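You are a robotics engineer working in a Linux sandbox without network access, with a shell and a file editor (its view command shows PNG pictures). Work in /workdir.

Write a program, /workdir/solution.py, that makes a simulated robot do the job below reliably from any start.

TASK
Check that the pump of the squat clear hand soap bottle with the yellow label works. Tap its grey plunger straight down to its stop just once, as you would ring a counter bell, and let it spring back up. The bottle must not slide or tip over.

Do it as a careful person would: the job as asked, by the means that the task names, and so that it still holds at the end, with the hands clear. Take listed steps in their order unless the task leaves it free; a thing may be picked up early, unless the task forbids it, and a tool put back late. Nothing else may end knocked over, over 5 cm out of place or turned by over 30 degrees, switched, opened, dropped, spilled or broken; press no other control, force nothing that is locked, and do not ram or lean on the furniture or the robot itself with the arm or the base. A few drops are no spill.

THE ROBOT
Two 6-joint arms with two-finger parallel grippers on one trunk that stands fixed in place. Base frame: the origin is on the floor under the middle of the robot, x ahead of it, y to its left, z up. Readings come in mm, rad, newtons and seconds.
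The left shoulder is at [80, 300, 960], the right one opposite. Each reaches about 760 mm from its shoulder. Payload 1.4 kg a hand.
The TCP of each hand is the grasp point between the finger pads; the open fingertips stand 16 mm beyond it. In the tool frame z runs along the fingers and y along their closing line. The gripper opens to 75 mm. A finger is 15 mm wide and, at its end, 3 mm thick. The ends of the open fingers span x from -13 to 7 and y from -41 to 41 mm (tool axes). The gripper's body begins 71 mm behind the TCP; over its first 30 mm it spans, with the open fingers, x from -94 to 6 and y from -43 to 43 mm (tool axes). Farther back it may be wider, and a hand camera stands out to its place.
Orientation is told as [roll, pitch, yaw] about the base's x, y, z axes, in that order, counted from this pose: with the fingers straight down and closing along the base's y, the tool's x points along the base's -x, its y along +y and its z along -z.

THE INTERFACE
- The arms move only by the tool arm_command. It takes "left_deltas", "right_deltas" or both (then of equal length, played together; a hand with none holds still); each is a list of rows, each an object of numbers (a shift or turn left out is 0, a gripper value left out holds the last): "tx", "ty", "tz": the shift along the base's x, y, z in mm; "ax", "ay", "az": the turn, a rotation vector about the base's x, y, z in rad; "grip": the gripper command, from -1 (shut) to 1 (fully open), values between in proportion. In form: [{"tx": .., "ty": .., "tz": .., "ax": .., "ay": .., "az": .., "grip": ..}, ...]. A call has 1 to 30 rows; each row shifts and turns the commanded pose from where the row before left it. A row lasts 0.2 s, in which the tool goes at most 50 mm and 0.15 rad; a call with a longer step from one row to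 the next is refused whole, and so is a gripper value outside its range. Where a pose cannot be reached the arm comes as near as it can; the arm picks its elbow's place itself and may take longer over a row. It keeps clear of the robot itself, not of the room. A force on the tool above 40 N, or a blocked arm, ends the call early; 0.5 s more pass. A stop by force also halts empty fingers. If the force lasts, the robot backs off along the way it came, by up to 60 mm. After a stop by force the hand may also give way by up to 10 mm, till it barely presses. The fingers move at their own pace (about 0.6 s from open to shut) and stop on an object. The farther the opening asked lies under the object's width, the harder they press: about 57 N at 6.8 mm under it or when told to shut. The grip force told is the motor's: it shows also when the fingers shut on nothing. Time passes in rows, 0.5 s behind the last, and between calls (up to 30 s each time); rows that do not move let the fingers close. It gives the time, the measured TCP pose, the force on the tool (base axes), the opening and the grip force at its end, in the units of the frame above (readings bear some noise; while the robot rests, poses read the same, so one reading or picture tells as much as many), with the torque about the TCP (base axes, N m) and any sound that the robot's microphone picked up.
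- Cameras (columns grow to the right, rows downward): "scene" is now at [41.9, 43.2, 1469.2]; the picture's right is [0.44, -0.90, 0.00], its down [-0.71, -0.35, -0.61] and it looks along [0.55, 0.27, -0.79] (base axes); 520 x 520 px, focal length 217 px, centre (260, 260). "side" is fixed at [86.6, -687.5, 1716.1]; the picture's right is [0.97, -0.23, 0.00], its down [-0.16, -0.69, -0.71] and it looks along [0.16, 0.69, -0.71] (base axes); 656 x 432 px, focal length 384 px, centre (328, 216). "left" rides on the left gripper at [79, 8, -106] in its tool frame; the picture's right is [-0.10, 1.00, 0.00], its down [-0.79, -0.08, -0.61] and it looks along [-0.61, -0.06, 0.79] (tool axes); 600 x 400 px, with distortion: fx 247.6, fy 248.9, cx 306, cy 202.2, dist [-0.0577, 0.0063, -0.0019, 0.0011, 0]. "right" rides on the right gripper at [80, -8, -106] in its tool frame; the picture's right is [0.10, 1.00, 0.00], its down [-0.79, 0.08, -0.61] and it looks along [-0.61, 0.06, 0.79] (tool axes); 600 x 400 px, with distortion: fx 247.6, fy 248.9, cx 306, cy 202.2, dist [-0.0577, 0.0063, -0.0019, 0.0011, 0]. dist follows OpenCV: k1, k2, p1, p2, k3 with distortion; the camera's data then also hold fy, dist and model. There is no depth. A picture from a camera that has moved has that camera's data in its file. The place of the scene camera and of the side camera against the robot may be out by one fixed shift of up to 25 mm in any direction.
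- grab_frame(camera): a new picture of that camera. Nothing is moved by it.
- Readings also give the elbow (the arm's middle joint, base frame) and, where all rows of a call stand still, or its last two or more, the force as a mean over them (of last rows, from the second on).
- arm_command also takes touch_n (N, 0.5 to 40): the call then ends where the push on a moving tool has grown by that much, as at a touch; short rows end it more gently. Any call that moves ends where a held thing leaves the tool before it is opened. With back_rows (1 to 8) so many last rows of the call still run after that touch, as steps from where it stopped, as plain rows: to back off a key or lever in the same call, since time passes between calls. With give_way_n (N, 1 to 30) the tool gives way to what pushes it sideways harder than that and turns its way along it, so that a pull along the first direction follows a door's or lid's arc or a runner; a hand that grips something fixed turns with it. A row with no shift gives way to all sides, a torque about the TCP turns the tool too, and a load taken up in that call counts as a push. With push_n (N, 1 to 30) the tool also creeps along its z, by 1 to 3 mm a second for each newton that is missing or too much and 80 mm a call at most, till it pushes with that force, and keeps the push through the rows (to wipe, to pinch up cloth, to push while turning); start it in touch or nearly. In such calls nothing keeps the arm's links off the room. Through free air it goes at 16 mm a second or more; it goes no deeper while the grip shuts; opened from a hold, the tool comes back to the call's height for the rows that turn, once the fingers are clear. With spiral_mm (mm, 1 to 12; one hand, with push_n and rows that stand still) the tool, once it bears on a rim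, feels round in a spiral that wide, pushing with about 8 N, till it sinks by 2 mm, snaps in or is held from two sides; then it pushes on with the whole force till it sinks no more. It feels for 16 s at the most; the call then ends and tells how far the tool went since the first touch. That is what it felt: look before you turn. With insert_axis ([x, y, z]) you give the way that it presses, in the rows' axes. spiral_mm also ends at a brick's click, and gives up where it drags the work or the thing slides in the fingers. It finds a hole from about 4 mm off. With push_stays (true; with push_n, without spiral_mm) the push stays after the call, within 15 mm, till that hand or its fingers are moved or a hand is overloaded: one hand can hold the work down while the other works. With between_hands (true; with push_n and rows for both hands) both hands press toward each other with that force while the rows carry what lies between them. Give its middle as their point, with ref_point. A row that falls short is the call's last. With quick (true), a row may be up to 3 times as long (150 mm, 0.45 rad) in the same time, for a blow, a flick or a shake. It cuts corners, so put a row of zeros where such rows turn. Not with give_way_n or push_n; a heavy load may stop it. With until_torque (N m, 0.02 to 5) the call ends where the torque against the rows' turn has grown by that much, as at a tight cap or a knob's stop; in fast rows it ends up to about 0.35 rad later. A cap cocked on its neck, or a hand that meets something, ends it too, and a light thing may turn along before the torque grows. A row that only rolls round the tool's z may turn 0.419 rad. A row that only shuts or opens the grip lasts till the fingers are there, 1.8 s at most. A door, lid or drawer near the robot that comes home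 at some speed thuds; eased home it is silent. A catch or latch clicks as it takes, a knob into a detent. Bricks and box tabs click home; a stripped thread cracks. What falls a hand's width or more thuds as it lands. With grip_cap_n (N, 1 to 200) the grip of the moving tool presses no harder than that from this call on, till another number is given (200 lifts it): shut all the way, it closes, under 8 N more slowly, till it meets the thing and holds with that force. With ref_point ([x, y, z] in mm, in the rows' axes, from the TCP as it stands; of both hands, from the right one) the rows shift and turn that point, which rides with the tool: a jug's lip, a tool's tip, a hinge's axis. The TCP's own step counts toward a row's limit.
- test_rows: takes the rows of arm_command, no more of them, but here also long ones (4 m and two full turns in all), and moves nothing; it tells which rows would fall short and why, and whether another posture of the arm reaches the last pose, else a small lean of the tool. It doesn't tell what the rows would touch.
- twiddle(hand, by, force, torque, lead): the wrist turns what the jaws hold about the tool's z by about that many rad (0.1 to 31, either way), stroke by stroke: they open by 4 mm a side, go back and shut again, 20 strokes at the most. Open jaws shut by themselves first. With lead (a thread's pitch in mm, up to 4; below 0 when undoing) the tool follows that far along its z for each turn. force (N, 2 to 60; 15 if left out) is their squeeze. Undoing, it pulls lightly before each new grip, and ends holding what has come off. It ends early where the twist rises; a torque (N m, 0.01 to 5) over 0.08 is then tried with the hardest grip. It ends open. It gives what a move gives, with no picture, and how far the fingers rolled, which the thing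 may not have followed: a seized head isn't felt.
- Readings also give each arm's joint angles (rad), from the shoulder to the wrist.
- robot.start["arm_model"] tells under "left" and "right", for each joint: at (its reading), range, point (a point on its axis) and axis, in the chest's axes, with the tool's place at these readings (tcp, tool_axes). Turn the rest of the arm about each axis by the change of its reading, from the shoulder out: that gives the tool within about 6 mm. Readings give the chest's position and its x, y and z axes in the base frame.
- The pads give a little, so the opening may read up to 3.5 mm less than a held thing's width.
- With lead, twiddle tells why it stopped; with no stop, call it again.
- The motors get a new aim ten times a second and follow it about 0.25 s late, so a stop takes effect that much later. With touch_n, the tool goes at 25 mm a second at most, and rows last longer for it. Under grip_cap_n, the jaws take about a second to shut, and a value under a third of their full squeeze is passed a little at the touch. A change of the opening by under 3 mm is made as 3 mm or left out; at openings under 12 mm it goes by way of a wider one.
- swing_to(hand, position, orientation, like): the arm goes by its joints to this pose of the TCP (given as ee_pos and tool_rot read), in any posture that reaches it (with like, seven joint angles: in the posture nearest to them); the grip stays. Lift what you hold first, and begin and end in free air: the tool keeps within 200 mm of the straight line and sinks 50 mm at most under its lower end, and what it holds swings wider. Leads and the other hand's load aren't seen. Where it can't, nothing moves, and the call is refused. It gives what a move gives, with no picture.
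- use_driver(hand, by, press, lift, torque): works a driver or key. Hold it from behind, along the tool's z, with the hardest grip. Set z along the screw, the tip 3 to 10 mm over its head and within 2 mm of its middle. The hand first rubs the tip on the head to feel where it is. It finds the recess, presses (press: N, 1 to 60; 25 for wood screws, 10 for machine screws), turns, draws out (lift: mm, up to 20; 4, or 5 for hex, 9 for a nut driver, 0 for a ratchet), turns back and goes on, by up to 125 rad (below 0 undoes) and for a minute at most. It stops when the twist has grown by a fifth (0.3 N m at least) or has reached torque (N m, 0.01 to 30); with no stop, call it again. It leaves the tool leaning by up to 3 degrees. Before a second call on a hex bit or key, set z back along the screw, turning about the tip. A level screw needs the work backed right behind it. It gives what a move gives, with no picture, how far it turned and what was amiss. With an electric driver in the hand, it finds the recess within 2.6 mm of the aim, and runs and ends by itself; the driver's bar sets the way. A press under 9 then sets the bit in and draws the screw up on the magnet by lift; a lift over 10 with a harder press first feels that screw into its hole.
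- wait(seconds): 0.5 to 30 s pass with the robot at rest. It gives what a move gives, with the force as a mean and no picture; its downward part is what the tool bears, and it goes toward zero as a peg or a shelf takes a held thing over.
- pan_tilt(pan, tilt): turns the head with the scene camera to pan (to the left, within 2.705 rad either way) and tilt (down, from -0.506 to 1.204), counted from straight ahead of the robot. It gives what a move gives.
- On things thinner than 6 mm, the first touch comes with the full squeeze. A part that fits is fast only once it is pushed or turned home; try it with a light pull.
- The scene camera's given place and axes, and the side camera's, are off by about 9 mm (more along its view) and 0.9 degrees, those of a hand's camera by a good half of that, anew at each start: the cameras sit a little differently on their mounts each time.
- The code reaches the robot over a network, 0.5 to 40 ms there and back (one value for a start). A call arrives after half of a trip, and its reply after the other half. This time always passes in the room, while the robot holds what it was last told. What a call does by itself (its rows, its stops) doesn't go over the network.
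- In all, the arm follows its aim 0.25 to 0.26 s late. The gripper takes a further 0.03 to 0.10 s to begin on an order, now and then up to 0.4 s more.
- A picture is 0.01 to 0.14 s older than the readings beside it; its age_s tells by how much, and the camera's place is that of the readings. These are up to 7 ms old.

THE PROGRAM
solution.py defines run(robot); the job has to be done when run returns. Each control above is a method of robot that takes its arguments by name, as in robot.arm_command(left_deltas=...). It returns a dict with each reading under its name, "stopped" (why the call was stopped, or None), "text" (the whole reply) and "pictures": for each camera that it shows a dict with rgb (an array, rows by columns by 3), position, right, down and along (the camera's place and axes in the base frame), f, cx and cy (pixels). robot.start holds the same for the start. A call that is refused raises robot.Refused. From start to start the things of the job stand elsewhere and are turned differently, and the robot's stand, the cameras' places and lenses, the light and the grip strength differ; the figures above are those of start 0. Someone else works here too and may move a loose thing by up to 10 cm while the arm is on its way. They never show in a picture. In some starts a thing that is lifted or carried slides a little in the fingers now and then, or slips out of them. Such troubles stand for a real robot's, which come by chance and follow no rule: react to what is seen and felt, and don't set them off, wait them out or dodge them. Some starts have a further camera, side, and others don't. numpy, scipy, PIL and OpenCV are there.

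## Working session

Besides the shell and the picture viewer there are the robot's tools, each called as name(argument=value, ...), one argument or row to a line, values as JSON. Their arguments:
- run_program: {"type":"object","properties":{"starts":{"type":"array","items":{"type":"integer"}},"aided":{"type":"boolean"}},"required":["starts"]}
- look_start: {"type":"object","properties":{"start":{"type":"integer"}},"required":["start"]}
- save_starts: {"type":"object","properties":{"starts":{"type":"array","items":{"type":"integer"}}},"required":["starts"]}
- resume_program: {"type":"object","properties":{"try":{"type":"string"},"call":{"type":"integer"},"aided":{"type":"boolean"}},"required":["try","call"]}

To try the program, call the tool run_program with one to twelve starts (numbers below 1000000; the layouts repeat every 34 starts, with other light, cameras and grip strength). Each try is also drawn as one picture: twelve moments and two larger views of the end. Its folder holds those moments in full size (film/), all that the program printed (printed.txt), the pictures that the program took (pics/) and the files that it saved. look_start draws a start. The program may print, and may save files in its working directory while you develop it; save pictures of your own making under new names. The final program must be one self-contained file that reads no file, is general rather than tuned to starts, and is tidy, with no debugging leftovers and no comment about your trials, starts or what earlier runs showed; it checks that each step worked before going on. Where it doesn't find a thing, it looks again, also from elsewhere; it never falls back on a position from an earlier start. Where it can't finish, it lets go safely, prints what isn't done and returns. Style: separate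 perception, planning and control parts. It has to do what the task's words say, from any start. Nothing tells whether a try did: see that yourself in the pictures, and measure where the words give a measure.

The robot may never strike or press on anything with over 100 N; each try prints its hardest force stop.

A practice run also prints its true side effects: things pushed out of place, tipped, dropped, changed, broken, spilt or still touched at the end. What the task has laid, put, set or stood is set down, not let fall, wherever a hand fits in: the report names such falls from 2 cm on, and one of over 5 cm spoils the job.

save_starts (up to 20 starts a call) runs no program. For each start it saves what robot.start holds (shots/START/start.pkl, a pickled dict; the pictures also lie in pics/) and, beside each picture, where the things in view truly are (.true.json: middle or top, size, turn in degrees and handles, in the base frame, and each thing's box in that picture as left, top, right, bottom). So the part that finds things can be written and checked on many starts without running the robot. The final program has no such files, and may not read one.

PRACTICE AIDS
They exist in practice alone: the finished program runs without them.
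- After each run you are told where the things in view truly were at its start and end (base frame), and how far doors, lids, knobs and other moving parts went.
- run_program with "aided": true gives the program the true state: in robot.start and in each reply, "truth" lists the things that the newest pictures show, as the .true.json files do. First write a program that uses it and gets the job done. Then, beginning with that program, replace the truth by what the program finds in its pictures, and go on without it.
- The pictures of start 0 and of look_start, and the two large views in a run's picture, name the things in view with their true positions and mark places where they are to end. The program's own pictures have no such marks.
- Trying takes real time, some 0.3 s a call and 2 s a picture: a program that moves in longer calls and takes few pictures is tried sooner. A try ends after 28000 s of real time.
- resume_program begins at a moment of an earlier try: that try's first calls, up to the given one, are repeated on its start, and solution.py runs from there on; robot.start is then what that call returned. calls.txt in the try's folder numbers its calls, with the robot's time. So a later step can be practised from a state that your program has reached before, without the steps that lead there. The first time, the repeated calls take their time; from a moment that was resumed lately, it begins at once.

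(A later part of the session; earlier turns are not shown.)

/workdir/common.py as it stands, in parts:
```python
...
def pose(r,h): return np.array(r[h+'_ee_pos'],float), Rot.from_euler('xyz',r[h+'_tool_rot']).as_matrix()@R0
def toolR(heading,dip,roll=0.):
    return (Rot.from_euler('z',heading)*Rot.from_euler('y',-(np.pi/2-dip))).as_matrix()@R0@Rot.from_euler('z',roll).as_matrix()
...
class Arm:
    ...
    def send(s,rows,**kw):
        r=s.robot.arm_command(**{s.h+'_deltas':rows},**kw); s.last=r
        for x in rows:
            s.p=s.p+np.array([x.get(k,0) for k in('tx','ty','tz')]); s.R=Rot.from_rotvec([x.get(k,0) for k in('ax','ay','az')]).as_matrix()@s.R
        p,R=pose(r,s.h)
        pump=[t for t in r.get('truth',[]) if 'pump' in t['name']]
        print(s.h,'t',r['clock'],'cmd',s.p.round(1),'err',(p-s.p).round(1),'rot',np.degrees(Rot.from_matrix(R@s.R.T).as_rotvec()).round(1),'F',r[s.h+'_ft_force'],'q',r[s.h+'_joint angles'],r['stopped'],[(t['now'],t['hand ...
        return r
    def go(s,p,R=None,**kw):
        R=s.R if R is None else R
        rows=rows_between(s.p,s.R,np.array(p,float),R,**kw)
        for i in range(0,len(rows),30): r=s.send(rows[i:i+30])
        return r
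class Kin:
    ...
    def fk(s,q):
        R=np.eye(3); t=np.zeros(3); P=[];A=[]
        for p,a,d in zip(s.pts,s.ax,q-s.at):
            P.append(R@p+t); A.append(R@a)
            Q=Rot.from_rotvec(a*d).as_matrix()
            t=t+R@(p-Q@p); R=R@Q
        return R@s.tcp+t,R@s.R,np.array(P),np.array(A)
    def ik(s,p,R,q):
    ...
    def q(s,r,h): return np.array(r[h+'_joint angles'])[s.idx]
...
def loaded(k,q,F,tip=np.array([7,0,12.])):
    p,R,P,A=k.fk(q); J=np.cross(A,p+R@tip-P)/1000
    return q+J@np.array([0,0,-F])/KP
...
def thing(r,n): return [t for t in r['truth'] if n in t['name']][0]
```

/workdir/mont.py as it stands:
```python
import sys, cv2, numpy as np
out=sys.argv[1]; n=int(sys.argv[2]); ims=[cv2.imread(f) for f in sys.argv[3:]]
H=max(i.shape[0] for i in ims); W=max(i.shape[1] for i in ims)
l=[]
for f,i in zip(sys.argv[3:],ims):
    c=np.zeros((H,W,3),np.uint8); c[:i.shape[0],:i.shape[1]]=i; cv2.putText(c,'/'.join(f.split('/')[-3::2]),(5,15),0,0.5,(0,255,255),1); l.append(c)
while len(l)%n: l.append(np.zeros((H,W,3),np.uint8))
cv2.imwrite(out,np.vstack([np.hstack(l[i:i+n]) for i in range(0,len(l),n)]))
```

```bash
cd /workdir; cat runs/005_start1/printed.txt | cut -c1-330
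```

```text
left t 2.4 cmd [ 306.1  298.7 1150. ] err [-0.9 -0.2  2.5] rot [ 0.   0.4 -0.2] F [0.0, 1.9, 0.4] q [0.01, -0.677, 0.0, 1.869, 0.909, 1.578, 0.003] None [(-0.0, [[499.0, 85.0, 1084.0]])]
left t 3.9 cmd [ 391.2  137.8 1134. ] err [0.6 2.3 4.1] rot [-0.6 -0.2  0.7] F [0.0, 1.2, 2.5] q [0.45, -0.536, 0.0, 2.243, -0.003, 1.578, 0.009] None [(-0.0, [[499.0, 85.0, 1084.0]])]
left t 5.0 cmd [ 490.    89.4 1129. ] err [-2.   4.1 -0.9] rot [-0.1  0.2  0.5] F [-4.4, 2.5, -3.0] q [0.45, -0.106, 0.0, 1.983, -0.162, 1.573, 0.003] None [(-0.0, [[499.0, 85.0, 1084.0]])]
left t 5.8 cmd [ 490.    89.4 1109. ] err [-1.1  1.1  6.7] rot [-0.4 -0.4  0.2] F [1.2, -1.0, 4.0] q [0.456, -0.096, 0.0, 2.035, -0.236, 1.574, 0.003] None [(-0.0, [[499.0, 85.0, 1084.0]])]
--- [12]
left t 7.0 cmd [451.  108.5 983.8] err [ 36.9 -18.3 121.6] rot [-10.8 -21.5   0.3] F [-0.3, -0.2, 1.4] q [0.457, -0.089, 0.0, 2.047, -0.232, 1.574, 0.005] stopped in row 1 (left hand): the arm was blocked (hand on something outside); the commanded pose is now the measured one [(-0.0, [[499.0, 85.0, 1084.0]])]
    tip [-1.49 -0.21 12.62] [] 0
left t 7.8 cmd [ 490.    89.4 1109. ] err [-2.1  1.5 -3.9] rot [0.3 1.2 0.1] F [-0.6, 0.6, 0.3] q [0.454, -0.089, 0.0, 2.044, -0.222, 1.569, 0.005] None [(0.0, [[499.0, 85.0, 1084.0]])]
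--- [7, 14]
left t 9.2 cmd [440.8 113.5 965.6] err [ 52.6 -25.4 144.9] rot [-13.4 -26.6   0.1] F [-0.4, -0.1, 2.7] q [0.454, -0.075, 0.0, 2.039, -0.265, 1.571, 0.005] stopped in row 2 (left hand): the arm was blocked (hand on something outside); the commanded pose is now the measured one [(-0.0, [[499.0, 85.0, 1084.0]])]
    tip [ 4.62  0.28 18.03] [] 0
left t 10.0 cmd [ 490.    89.4 1109. ] err [-0.1 -0.2 -4.1] rot [0.3 1.2 0.2] F [2.3, -1.5, 2.0] q [0.456, -0.079, 0.0, 2.035, -0.225, 1.574, 0.005] None [(0.2, [[497.0, 85.0, 1084.0]])]
--- [8, 16]
left t 11.4 cmd [429.7 119.  948.4] err [ 70.6 -22.3 146.4] rot [-12.8 -28.4   2.1] F [1.2, -0.1, 2.6] q [0.442, -0.047, 0.0, 2.03, -0.234, 1.597, -0.002] stopped in row 2 (left hand): the arm was blocked (hand on something outside); the commanded pose is now the measured one [(3.5, [[498.0, 85.0, 1081.0]])]
    tip [ 6.58 11.56  1.79] [] 0
left t 12.1 cmd [ 490.    89.4 1109. ] err [-1.8  1.6 -7.6] rot [0.9 1.7 0.1] F [2.2, -2.6, -1.2] q [0.456, -0.084, 0.0, 2.042, -0.213, 1.573, -0.002] None [(0.1, [[486.0, 78.0, 1085.0]])]
--- [9, 18]
left t 13.6 cmd [417.7 124.8 932.1] err [ 81.8 -36.4 165.9] rot [-15.8 -33.1   0.8] F [-1.5, 1.5, 2.4] q [0.454, -0.042, 0.0, 2.037, -0.272, 1.585, 0.0] stopped in row 2 (left hand): the arm was blocked (hand on something outside); the commanded pose is now the measured one [(4.6, [[500.0, 90.0, 1080.0]])]
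    tip [9.76 3.45 5.27] [] 2
left t 14.3 cmd [ 490.    89.4 1109. ] err [-1.1 -0.6 -4.6] rot [ 0.7  1.5 -0.3] F [3.2, -1.9, 2.5] q [0.456, -0.08, 0.0, 2.032, -0.213, 1.566, 0.0] None [(0.6, [[489.0, 91.0, 1085.0]])]
--- [10, 20]
left t 15.7 cmd [405. 131. 917.] err [ 95.6 -45.8 187.8] rot [-18.6 -37.8   0. ] F [-2.0, 1.2, 1.4] q [0.454, -0.04, 0.0, 2.026, -0.284, 1.567, 0.0] stopped in row 2 (left hand): the arm was blocked (hand on something outside); the commanded pose is now the measured one [(-0.0, [[499.0, 88.0, 1084.0]])]
    tip [12.33  0.88 12.29] [] 1
left t 16.6 cmd [ 490.    89.4 1109. ] err [-0.7  0.4 -6.7] rot [ 0.9  2.  -0.2] F [-0.7, -0.6, 0.2] q [0.452, -0.077, 0.0, 2.028, -0.202, 1.564, 0.002] None [(2.2, [[486.0, 93.0, 1083.0]])]
```

```bash
cd /workdir; cat > e5.py <<'E'
def run(robot):
    np.set_printoptions(suppress=True,precision=2,linewidth=200)
    st=robot.start
    top=np.array(thing(st,'pump')['handles'][0])
    a=Arm(robot,'left'); k=Kin(st,'left')
    sh=np.array([60,300.])
    d=top[:2]-sh; hd=np.arctan2(d[1],d[0]); r_=np.linalg.norm(d)
    psi=np.radians(-75 if r_<600 else -55)
    hd=hd+psi-np.arcsin(178*np.sin(psi)/r_)
    u=np.array([np.cos(hd),np.sin(hd),0])
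    a.go([a.p[0],a.p[1],1200],toolR(0,np.radians(20)))
    R=toolR(hd,np.radians(5))
    a.go(top-u*30+[0,0,130],R,grip=-1)
    a.go(top-u*10+[0,0,45])
    a.go(top-u*8+[0,0,25])
    robot.grab_frame(camera='left')
    q0=k.ik(a.p,a.R,k.q(a.last,'left')); p0=a.p.copy()
    for F in [3,6,9,11,13,15,17,19,21,24,27]:
        p,Rr,_,_=k.fk(loaded(k,q0,F))
        r=a.go(p,Rr)
        pm,Rm=pose(r,'left'); tip=pm+Rm@[7,0,12]-top
        print('   F',F,'tip',np.array([tip@u,np.cross(u,tip)[2],tip[2]]),'dq',loaded(k,q0,F)-k.q(r,'left'),[x for x in r if 'sound' in x or 'reach' in x])
        if r['stopped']: a.p,a.R=pose(r,'left'); break
        if F==15: robot.grab_frame(camera='left')
    a.go(p0+[0,0,20],R)
E
sed -i "s/'q',r\[s.h+'_joint angles'\],r\['stopped'\]/(r['stopped'] or '')[:50]/" common.py
cat common.py e5.py > solution.py
```

```text
(no output)
```

run_program(
  starts=[1,6],
  aided=true,
)

```text
start 1: the program ran to its end; ended at 18 s after 18 calls; force stops 0; side effects: none; picture: runs/006_start1/film.png
truly, at the start (base frame, mm): grey hand soap pump middle [500.0, 87.0, 1074.0], slid to -0.0 (shut 0.0, open 12.0); hand soap bottle middle [499.0, 85.0, 980.0], turned 165.0 degrees; odds drawer middle [507.0, 174.0, 748.0], slid to 0.0 (shut 0.0, open 400.0); utensil drawer middle [507.0, -373.0, 748.0], slid to 0.0 (shut 0.0, open 400.0)
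truly, at the end (base frame, mm): grey hand soap pump middle [499.0, 88.0, 1074.0], slid to -0.0 (shut 0.0, open 12.0); hand soap bottle middle [498.0, 85.0, 980.0], turned 165.0 degrees; odds drawer middle [507.0, 174.0, 748.0], slid to 0.0 (shut 0.0, open 400.0); utensil drawer middle [507.0, -373.0, 748.0], slid to 0.0 (shut 0.0, open 400.0)
truly, parts that move: grey hand soap pump slides from 0 (shut) to 12 (open) mm: -0 at the start, -0 to 12 on the way, -0 at the end; odds drawer slides from 0 (shut) to 400 (open) mm: 0 at the start, 0 to 0 on the way, 0 at the end; utensil drawer slides from 0 (shut) to 400 (open) mm: 0 at the start, 0 to 0 on the way, 0 at the end
.4, -0.4, 1.7]  [(-0.0, [[499.0, 85.0, 1084.0]])]
left t 8.6 cmd [ 497.7   93.8 1091.9] err [0.9 1.1 6.8] rot [-0.5 -1.5 -0.3] F [4.2, 1.7, 3.0]  [(-0.0, [[499.0, 85.0, 1084.0]])]
   F 3 tip [1.43 1.03 6.57] dq [ 0.01  0.    0.01  0.02  0.01 -0.01] []
left t 9.3 cmd [ 496.9   94.9 1074.8] err [ 1.5  0.1 20.5] rot [-1.  -4.1 -0.7] F [-2.0, 1.0, 4.9]  [(2.5, [[499.0, 85.0, 1081.0]])]
   F 6 tip [1.24 0.79 3.08] dq [ 0.    0.02  0.02  0.04  0.02 -0.01] []
left t 10.0 cmd [ 495.3   96.1 1057.8] err [ 3.6 -0.8 33.4] rot [-1.6 -7.3 -1.1] F [1.2, 0.6, 7.3]  [(6.1, [[499.0, 85.0, 1078.0]])]
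   F 9 tip [ 0.98  1.32 -1.07] dq [ 0.    0.03  0.02  0.08  0.03 -0.01] []
left t 11.0 cmd [ 493.7   96.9 1046.6] err [ 5.2 -1.  42.5] rot [-2.  -9.1 -1.5] F [2.4, 0.1, 8.2]  [(7.7, [[499.0, 85.0, 1076.0]])]
   F 11 tip [ 0.35  1.36 -3.22] dq [ 0.01  0.04  0.03  0.09  0.04 -0.  ] []
left t 11.7 cmd [ 491.7   97.9 1035.5] err [ 7.4 -2.1 50.5] rot [ -2.2 -11.2  -1.9] F [-0.9, -0.8, 7.5]  [(10.1, [[499.0, 85.0, 1074.0]])]
   F 13 tip [ 0.43  1.52 -6.4 ] dq [0.   0.05 0.05 0.1  0.04 0.  ] []
left t 12.5 cmd [ 489.4   98.8 1024.5] err [ 9.7 -2.9 59.2] rot [ -3.  -13.4  -2.1] F [2.1, 0.1, 11.3]  [(12.0, [[499.0, 85.0, 1072.0]])]
   F 15 tip [ 0.36  1.52 -8.66] dq [ 0.    0.06  0.04  0.15  0.05 -0.01] []
left t 13.2 cmd [ 486.7   99.9 1013.7] err [11.8 -4.2 68.7] rot [ -3.5 -15.6  -2.7] F [-0.5, -0.6, 11.5]  [(12.0, [[498.0, 85.0, 1072.0]])]
   F 17 tip [  0.41   0.86 -10.01] dq [ 0.    0.07  0.05  0.15  0.06 -0.  ] []
left t 14.0 cmd [ 483.6  101.  1002.9] err [15.1 -4.8 78.9] rot [ -4.  -17.6  -3.1] F [-1.4, -0.3, 13.4]  [(12.0, [[498.0, 85.0, 1072.0]])]
   F 19 tip [ -0.08   1.09 -10.65] dq [0.   0.08 0.07 0.16 0.07 0.  ] []
left t 14.7 cmd [480.2 102.2 992.3] err [18.4 -6.1 89. ] rot [ -4.7 -19.8  -3.5] F [1.3, -1.1, 15.9]  [(12.0, [[498.0, 85.0, 1072.0]])]
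   F 21 tip [  0.01   0.93 -11.14] dq [0.   0.09 0.08 0.18 0.08 0.  ] []
left t 15.4 cmd [474.4 104.  976.8] err [ 24.3  -7.7 103.6] rot [ -5.7 -23.1  -4. ] F [0.0, -2.0, 17.2]  [(12.0, [[498.0, 85.0, 1072.0]])]
   F 24 tip [ -0.19   1.04 -12.07] dq [ 0.    0.1   0.09  0.22  0.09 -0.  ] []
left t 16.2 cmd [467.8 106.  961.7] err [ 30.6  -9.5 115.7] rot [ -6.8 -26.2  -4.6] F [-1.5, -0.7, 20.2]  [(12.0, [[498.0, 85.0, 1072.0]])]
   F 27 tip [ -0.46   0.68 -15.08] dq [0.01 0.11 0.1  0.24 0.11 0.  ] []
left t 17.9 cmd [ 497.7   92.9 1129. ] err [ 1.4  1.1 -3.8] rot [0.3 0.5 0.4] F [4.1, 1.0, 1.4]  [(-0.0, [[498.0, 85.0, 1084.0]])]

start 6: the program ran to its end; ended at 17 s after 18 calls; force stops 0; side effects: none; picture: runs/006_start6/film.png
truly, at the start (base frame, mm): grey hand soap pump middle [643.0, 19.0, 1074.0], slid to -0.0 (shut 0.0, open 12.0); hand soap bottle middle [645.0, 20.0, 980.0], turned -76.0 degrees; odds drawer middle [507.0, 174.0, 748.0], slid to 0.0 (shut 0.0, open 400.0); utensil drawer middle [507.0, -373.0, 748.0], slid to 0.0 (shut 0.0, open 400.0)
truly, at the end (base frame, mm): grey hand soap pump middle [643.0, 19.0, 1074.0], slid to -0.0 (shut 0.0, open 12.0); hand soap bottle middle [645.0, 20.0, 980.0], turned -76.0 degrees; utensil drawer middle [507.0, -373.0, 748.0], slid to 0.0 (shut 0.0, open 400.0); odds drawer middle [507.0, 174.0, 748.0], slid to 0.0 (shut 0.0, open 400.0)
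truly, parts that move: grey hand soap pump slides from 0 (shut) to 12 (open) mm: -0 at the start, -0 to -0 on the way, -0 at the end; odds drawer slides from 0 (shut) to 400 (open) mm: 0 at the start, 0 to 0 on the way, 0 at the end; utensil drawer slides from 0 (shut) to 400 (open) mm: 0 at the start, 0 to 0 on the way, 0 at the end
d [ 641.3   28.2 1079.6] err [-19.2  15.1   9.8] rot [ 0.5 -0.7  3.7] F [1.4, -0.6, 3.3]  [(-0.0, [[645.0, 20.0, 1084.0]])]
   F 3 tip [-19.4  -11.98  -3.24] dq [ 0.01  0.17 -0.25  0.1  -0.06 -0.  ] []
left t 9.0 cmd [ 638.8   29.5 1050.6] err [-19.2  14.9   9.1] rot [ 0.7 -0.6  3.7] F [0.5, 0.9, 1.7]  [(-0.0, [[645.0, 20.0, 1084.0]])]
   F 6 tip [-21.85 -14.51 -33.51] dq [ 0.01  0.17 -0.25  0.1  -0.06 -0.01] []
left t 9.7 cmd [ 634.6   31.1 1022.2] err [-19.7  14.8   5.9] rot [ 1.2 -0.2  3.3] F [-3.1, 0.9, 0.0]  [(-0.0, [[645.0, 20.0, 1084.0]])]
   F 9 tip [-25.62 -19.03 -65.68] dq [ 0.01  0.16 -0.24  0.09 -0.05 -0.  ] []
left t 10.4 cmd [ 630.8   32.5 1003.6] err [-18.8  14.8  10.2] rot [ 1.2 -1.   3.3] F [-2.1, 1.0, 0.8]  [(-0.0, [[645.0, 20.0, 1084.0]])]
   F 11 tip [-28.29 -21.49 -80.21] dq [ 0.01  0.17 -0.25  0.1  -0.06 -0.  ] []
left t 11.1 cmd [626.2  34.  985.4] err [-17.7  14.4   7.7] rot [ 1.4 -0.6  3.3] F [-2.1, 1.0, 0.6]  [(-0.0, [[645.0, 20.0, 1084.0]])]
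   F 13 tip [ -31.04  -24.81 -101.2 ] dq [ 0.01  0.16 -0.24  0.09 -0.06 -0.01] []
left t 11.8 cmd [621.   35.7 967.6] err [-17.5  13.3   9.6] rot [ 1.5 -1.   2.9] F [-8.5, 2.2, 0.5]  [(-0.0, [[645.0, 20.0, 1084.0]])]
   F 15 tip [ -33.85  -29.67 -117.3 ] dq [ 0.01  0.15 -0.23  0.09 -0.05 -0.  ] []
left t 12.6 cmd [615.   37.6 950.2] err [-19.7  13.8   6.2] rot [ 1.9 -0.2  2.9] F [-11.2, 2.4, -1.4]  [(-0.0, [[645.0, 20.0, 1084.0]])]
   F 17 tip [ -39.67  -36.94 -138.33] dq [ 0.01  0.15 -0.23  0.08 -0.05 -0.  ] []
left t 13.3 cmd [608.4  39.6 933.3] err [-15.8  13.1  13.4] rot [ 1.7 -1.9  2.9] F [-9.4, 1.4, 1.2]  [(-0.0, [[645.0, 20.0, 1084.0]])]
   F 19 tip [ -42.13  -39.15 -148.15] dq [ 0.01  0.16 -0.22  0.09 -0.06 -0.  ] []
left t 14.0 cmd [601.2  41.8 916.8] err [-9.  11.4 29. ] rot [ 1.  -4.9  2.6] F [-9.0, 0.8, 3.3]  [(-0.0, [[645.0, 20.0, 1084.0]])]
   F 21 tip [ -42.8   -39.37 -149.08] dq [ 0.01  0.17 -0.21  0.12 -0.06 -0.  ] []
left t 14.7 cmd [589.2  45.3 893.2] err [ 2.8  8.6 50.7] rot [-0.  -9.5  2.3] F [-2.8, 0.5, 7.2]  [(-0.0, [[645.0, 20.0, 1084.0]])]
   F 24 tip [ -43.61  -39.35 -151.02] dq [ 0.01  0.19 -0.18  0.16 -0.05  0.  ] []
left t 15.4 cmd [575.9  49.1 870.9] err [15.4  4.5 70. ] rot [ -0.8 -14.2   1.7] F [3.4, -0.7, 11.7]  [(-0.0, [[645.0, 20.0, 1084.0]])]
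   F 27 tip [ -43.74  -40.17 -154.1 ] dq [ 0.    0.2  -0.15  0.19 -0.05  0.01] []
left t 17.3 cmd [ 641.9   27.4 1129. ] err [-18.7  14.8  -6.3] rot [0.9 1.4 4.1] F [1.0, -0.5, -1.1]  [(-0.0, [[645.0, 20.0, 1084.0]])]
```

```bash
cd /workdir; cat runs/00[67]_*/printed.txt | cut -c1-230; python3 mont.py view/a.png 2 $(ls runs/00[67]*/pics/*.png | grep -v 000_)
```

```text
left t 2.8 cmd [ 306.1  298.7 1200. ] err [-0.2  0.1  0.5] rot [0.1 0.1 0. ] F [0.1, -0.5, 0.6]  [(-0.0, [[499.0, 85.0, 1084.0]])]
left t 5.9 cmd [ 494.   114.6 1214. ] err [1.2 3.2 0.6] rot [0.1 0.  0.6] F [-7.2, -1.0, -5.7]  [(-0.0, [[499.0, 85.0, 1084.0]])]
left t 7.0 cmd [ 497.3   94.9 1129. ] err [ 3.3  2.1 -3.5] rot [-0.1  0.7 -0.2] F [5.5, 0.5, 2.7]  [(-0.0, [[499.0, 85.0, 1084.0]])]
left t 7.8 cmd [ 497.7   92.9 1109. ] err [ 1.6  1.3 -2.6] rot [-0.   0.6 -0.2] F [6.4, -0.4, 1.7]  [(-0.0, [[499.0, 85.0, 1084.0]])]
left t 8.6 cmd [ 497.7   93.8 1091.9] err [0.9 1.1 6.8] rot [-0.5 -1.5 -0.3] F [4.2, 1.7, 3.0]  [(-0.0, [[499.0, 85.0, 1084.0]])]
   F 3 tip [1.43 1.03 6.57] dq [ 0.01  0.    0.01  0.02  0.01 -0.01] []
left t 9.3 cmd [ 496.9   94.9 1074.8] err [ 1.5  0.1 20.5] rot [-1.  -4.1 -0.7] F [-2.0, 1.0, 4.9]  [(2.5, [[499.0, 85.0, 1081.0]])]
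   F 6 tip [1.24 0.79 3.08] dq [ 0.    0.02  0.02  0.04  0.02 -0.01] []
left t 10.0 cmd [ 495.3   96.1 1057.8] err [ 3.6 -0.8 33.4] rot [-1.6 -7.3 -1.1] F [1.2, 0.6, 7.3]  [(6.1, [[499.0, 85.0, 1078.0]])]
   F 9 tip [ 0.98  1.32 -1.07] dq [ 0.    0.03  0.02  0.08  0.03 -0.01] []
left t 11.0 cmd [ 493.7   96.9 1046.6] err [ 5.2 -1.  42.5] rot [-2.  -9.1 -1.5] F [2.4, 0.1, 8.2]  [(7.7, [[499.0, 85.0, 1076.0]])]
   F 11 tip [ 0.35  1.36 -3.22] dq [ 0.01  0.04  0.03  0.09  0.04 -0.  ] []
left t 11.7 cmd [ 491.7   97.9 1035.5] err [ 7.4 -2.1 50.5] rot [ -2.2 -11.2  -1.9] F [-0.9, -0.8, 7.5]  [(10.1, [[499.0, 85.0, 1074.0]])]
   F 13 tip [ 0.43  1.52 -6.4 ] dq [0.   0.05 0.05 0.1  0.04 0.  ] []
left t 12.5 cmd [ 489.4   98.8 1024.5] err [ 9.7 -2.9 59.2] rot [ -3.  -13.4  -2.1] F [2.1, 0.1, 11.3]  [(12.0, [[499.0, 85.0, 1072.0]])]
   F 15 tip [ 0.36  1.52 -8.66] dq [ 0.    0.06  0.04  0.15  0.05 -0.01] []
left t 13.2 cmd [ 486.7   99.9 1013.7] err [11.8 -4.2 68.7] rot [ -3.5 -15.6  -2.7] F [-0.5, -0.6, 11.5]  [(12.0, [[498.0, 85.0, 1072.0]])]
   F 17 tip [  0.41   0.86 -10.01] dq [ 0.    0.07  0.05  0.15  0.06 -0.  ] []
left t 14.0 cmd [ 483.6  101.  1002.9] err [15.1 -4.8 78.9] rot [ -4.  -17.6  -3.1] F [-1.4, -0.3, 13.4]  [(12.0, [[498.0, 85.0, 1072.0]])]
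   F 19 tip [ -0.08   1.09 -10.65] dq [0.   0.08 0.07 0.16 0.07 0.  ] []
left t 14.7 cmd [480.2 102.2 992.3] err [18.4 -6.1 89. ] rot [ -4.7 -19.8  -3.5] F [1.3, -1.1, 15.9]  [(12.0, [[498.0, 85.0, 1072.0]])]
   F 21 tip [  0.01   0.93 -11.14] dq [0.   0.09 0.08 0.18 0.08 0.  ] []
left t 15.4 cmd [474.4 104.  976.8] err [ 24.3  -7.7 103.6] rot [ -5.7 -23.1  -4. ] F [0.0, -2.0, 17.2]  [(12.0, [[498.0, 85.0, 1072.0]])]
   F 24 tip [ -0.19   1.04 -12.07] dq [ 0.    0.1   0.09  0.22  0.09 -0.  ] []
left t 16.2 cmd [467.8 106.  961.7] err [ 30.6  -9.5 115.7] rot [ -6.8 -26.2  -4.6] F [-1.5, -0.7, 20.2]  [(12.0, [[498.0, 85.0, 1072.0]])]
   F 27 tip [ -0.46   0.68 -15.08] dq [0.01 0.11 0.1  0.24 0.11 0.  ] []
left t 17.9 cmd [ 497.7   92.9 1129. ] err [ 1.4  1.1 -3.8] rot [0.3 0.5 0.4] F [4.1, 1.0, 1.4]  [(-0.0, [[498.0, 85.0, 1084.0]])]
left t 3.0 cmd [ 305.8  302.5 1200. ] err [-1.2 -0.9  0.3] rot [-0.2  0.2 -0.2] F [-0.2, 0.3, 3.3]  [(-0.0, [[645.0, 20.0, 1084.0]])]
left t 5.7 cmd [ 633.6   47.7 1214. ] err [-17.9  17.2   1.2] rot [0.3 0.5 4.6] F [-4.3, 1.3, -3.7]  [(-0.0, [[645.0, 20.0, 1084.0]])]
left t 6.8 cmd [ 641.2   29.2 1129. ] err [-16.2  14.8  -8.2] rot [0.7 1.4 3.9] F [8.4, -1.4, 3.2]  [(-0.0, [[645.0, 20.0, 1084.0]])]
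left t 7.5 cmd [ 641.9   27.4 1109. ] err [-17.   14.9  -8.6] rot [0.8 1.5 3.7] F [5.1, -0.8, 2.7]  [(-0.0, [[645.0, 20.0, 1084.0]])]
left t 8.2 cmd [ 641.3   28.2 1079.6] err [-19.2  15.1   9.8] rot [ 0.5 -0.7  3.7] F [1.4, -0.6, 3.3]  [(-0.0, [[645.0, 20.0, 1084.0]])]
   F 3 tip [-19.4  -11.98  -3.24] dq [ 0.01  0.17 -0.25  0.1  -0.06 -0.  ] []
left t 9.0 cmd [ 638.8   29.5 1050.6] err [-19.2  14.9   9.1] rot [ 0.7 -0.6  3.7] F [0.5, 0.9, 1.7]  [(-0.0, [[645.0, 20.0, 1084.0]])]
   F 6 tip [-21.85 -14.51 -33.51] dq [ 0.01  0.17 -0.25  0.1  -0.06 -0.01] []
left t 9.7 cmd [ 634.6   31.1 1022.2] err [-19.7  14.8   5.9] rot [ 1.2 -0.2  3.3] F [-3.1, 0.9, 0.0]  [(-0.0, [[645.0, 20.0, 1084.0]])]
   F 9 tip [-25.62 -19.03 -65.68] dq [ 0.01  0.16 -0.24  0.09 -0.05 -0.  ] []
left t 10.4 cmd [ 630.8   32.5 1003.6] err [-18.8  14.8  10.2] rot [ 1.2 -1.   3.3] F [-2.1, 1.0, 0.8]  [(-0.0, [[645.0, 20.0, 1084.0]])]
   F 11 tip [-28.29 -21.49 -80.21] dq [ 0.01  0.17 -0.25  0.1  -0.06 -0.  ] []
left t 11.1 cmd [626.2  34.  985.4] err [-17.7  14.4   7.7] rot [ 1.4 -0.6  3.3] F [-2.1, 1.0, 0.6]  [(-0.0, [[645.0, 20.0, 1084.0]])]
   F 13 tip [ -31.04  -24.81 -101.2 ] dq [ 0.01  0.16 -0.24  0.09 -0.06 -0.01] []
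left t 11.8 cmd [621.   35.7 967.6] err [-17.5  13.3   9.6] rot [ 1.5 -1.   2.9] F [-8.5, 2.2, 0.5]  [(-0.0, [[645.0, 20.0, 1084.0]])]
   F 15 tip [ -33.85  -29.67 -117.3 ] dq [ 0.01  0.15 -0.23  0.09 -0.05 -0.  ] []
left t 12.6 cmd [615.   37.6 950.2] err [-19.7  13.8   6.2] rot [ 1.9 -0.2  2.9] F [-11.2, 2.4, -1.4]  [(-0.0, [[645.0, 20.0, 1084.0]])]
   F 17 tip [ -39.67  -36.94 -138.33] dq [ 0.01  0.15 -0.23  0.08 -0.05 -0.  ] []
left t 13.3 cmd [608.4  39.6 933.3] err [-15.8  13.1  13.4] rot [ 1.7 -1.9  2.9] F [-9.4, 1.4, 1.2]  [(-0.0, [[645.0, 20.0, 1084.0]])]
   F 19 tip [ -42.13  -39.15 -148.15] dq [ 0.01  0.16 -0.22  0.09 -0.06 -0.  ] []
left t 14.0 cmd [601.2  41.8 916.8] err [-9.  11.4 29. ] rot [ 1.  -4.9  2.6] F [-9.0, 0.8, 3.3]  [(-0.0, [[645.0, 20.0, 1084.0]])]
   F 21 tip [ -42.8   -39.37 -149.08] dq [ 0.01  0.17 -0.21  0.12 -0.06 -0.  ] []
left t 14.7 cmd [589.2  45.3 893.2] err [ 2.8  8.6 50.7] rot [-0.  -9.5  2.3] F [-2.8, 0.5, 7.2]  [(-0.0, [[645.0, 20.0, 1084.0]])]
   F 24 tip [ -43.61  -39.35 -151.02] dq [ 0.01  0.19 -0.18  0.16 -0.05  0.  ] []
left t 15.4 cmd [575.9  49.1 870.9] err [15.4  4.5 70. ] rot [ -0.8 -14.2   1.7] F [3.4, -0.7, 11.7]  [(-0.0, [[645.0, 20.0, 1084.0]])]
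   F 27 tip [ -43.74  -40.17 -154.1 ] dq [ 0.    0.2  -0.15  0.19 -0.05  0.01] []
left t 17.3 cmd [ 641.9   27.4 1129. ] err [-18.7  14.8  -6.3] rot [0.9 1.4 4.1] F [1.0, -0.5, -1.1]  [(-0.0, [[645.0, 20.0, 1084.0]])]
```

View /workdir/view/a.png

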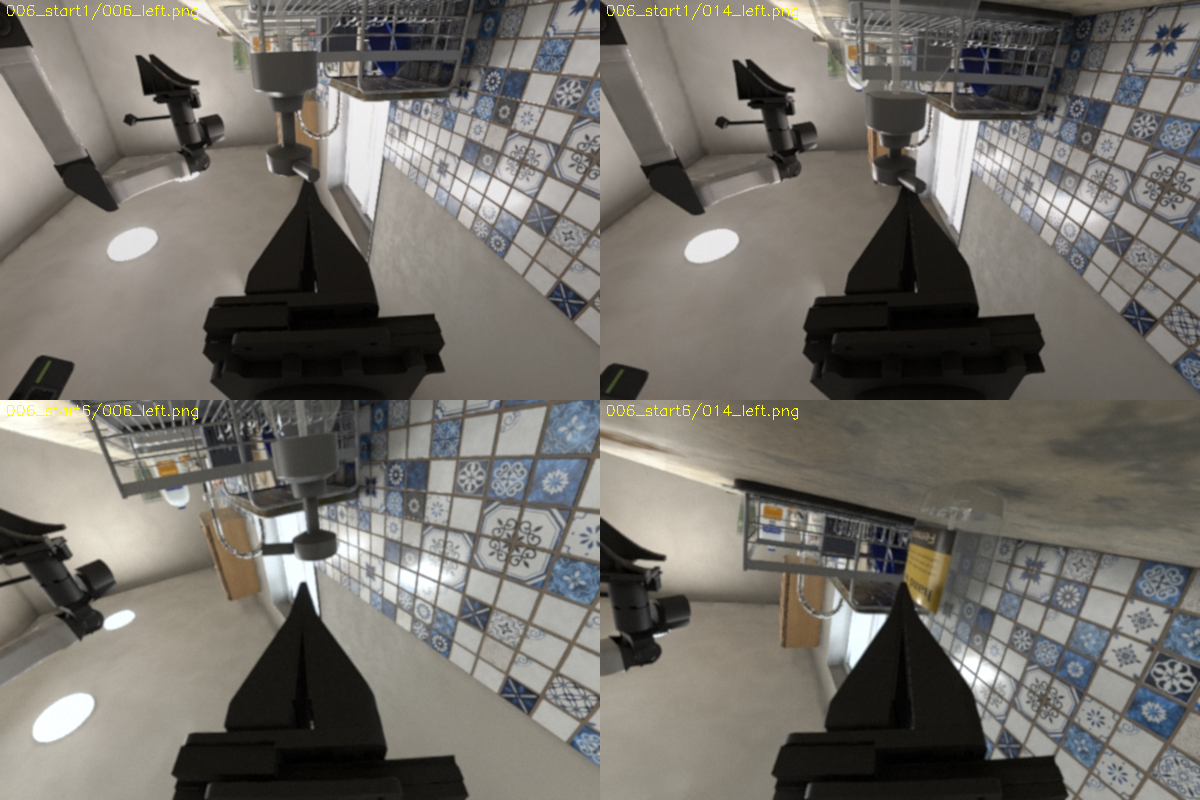

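View /workdir/shots/12/pics/000_side.png

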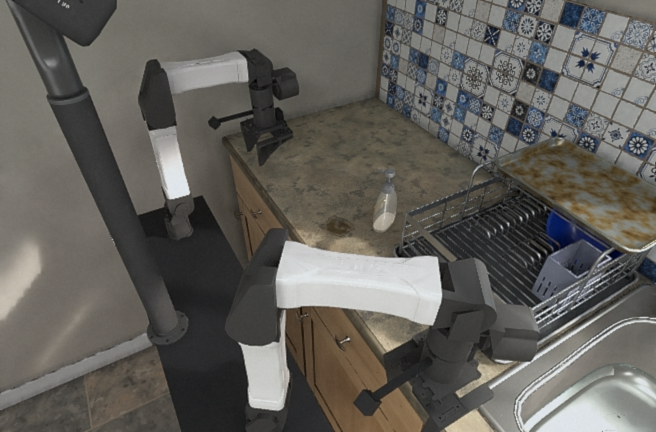

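```bash
cd /workdir; python3 -c "
import cv2, numpy as np
P='runs/003_start1/pics/'
def c(f,x,y,w,h,s): 
    im=cv2.imread(f)[y:y+h,x:x+w][::-1,::-1].astype(float)
    im=(255*(im/255)**0.7).astype(np.uint8)
    return cv2.resize(im,None,fx=s,fy=s,interpolation=cv2.INTER_CUBIC)
a=np.hstack([c(P+'014_right.png',280,100,110,150,5),c(P+'020_right.png',280,100,110,150,5),c(P+'025_right.png',280,100,110,150,5)])
b=np.hstack([c(P+'010_left.png',230,0,110,150,5),c('runs/006_start1/pics/006_left.png',230,45,110,150,5),c('runs/006_start1/pics/014_left.png',240,75,110,150,5)])
cv2.imwrite('view/a.png',np.vstack([a,b]))"
```

```text
(no output)
```

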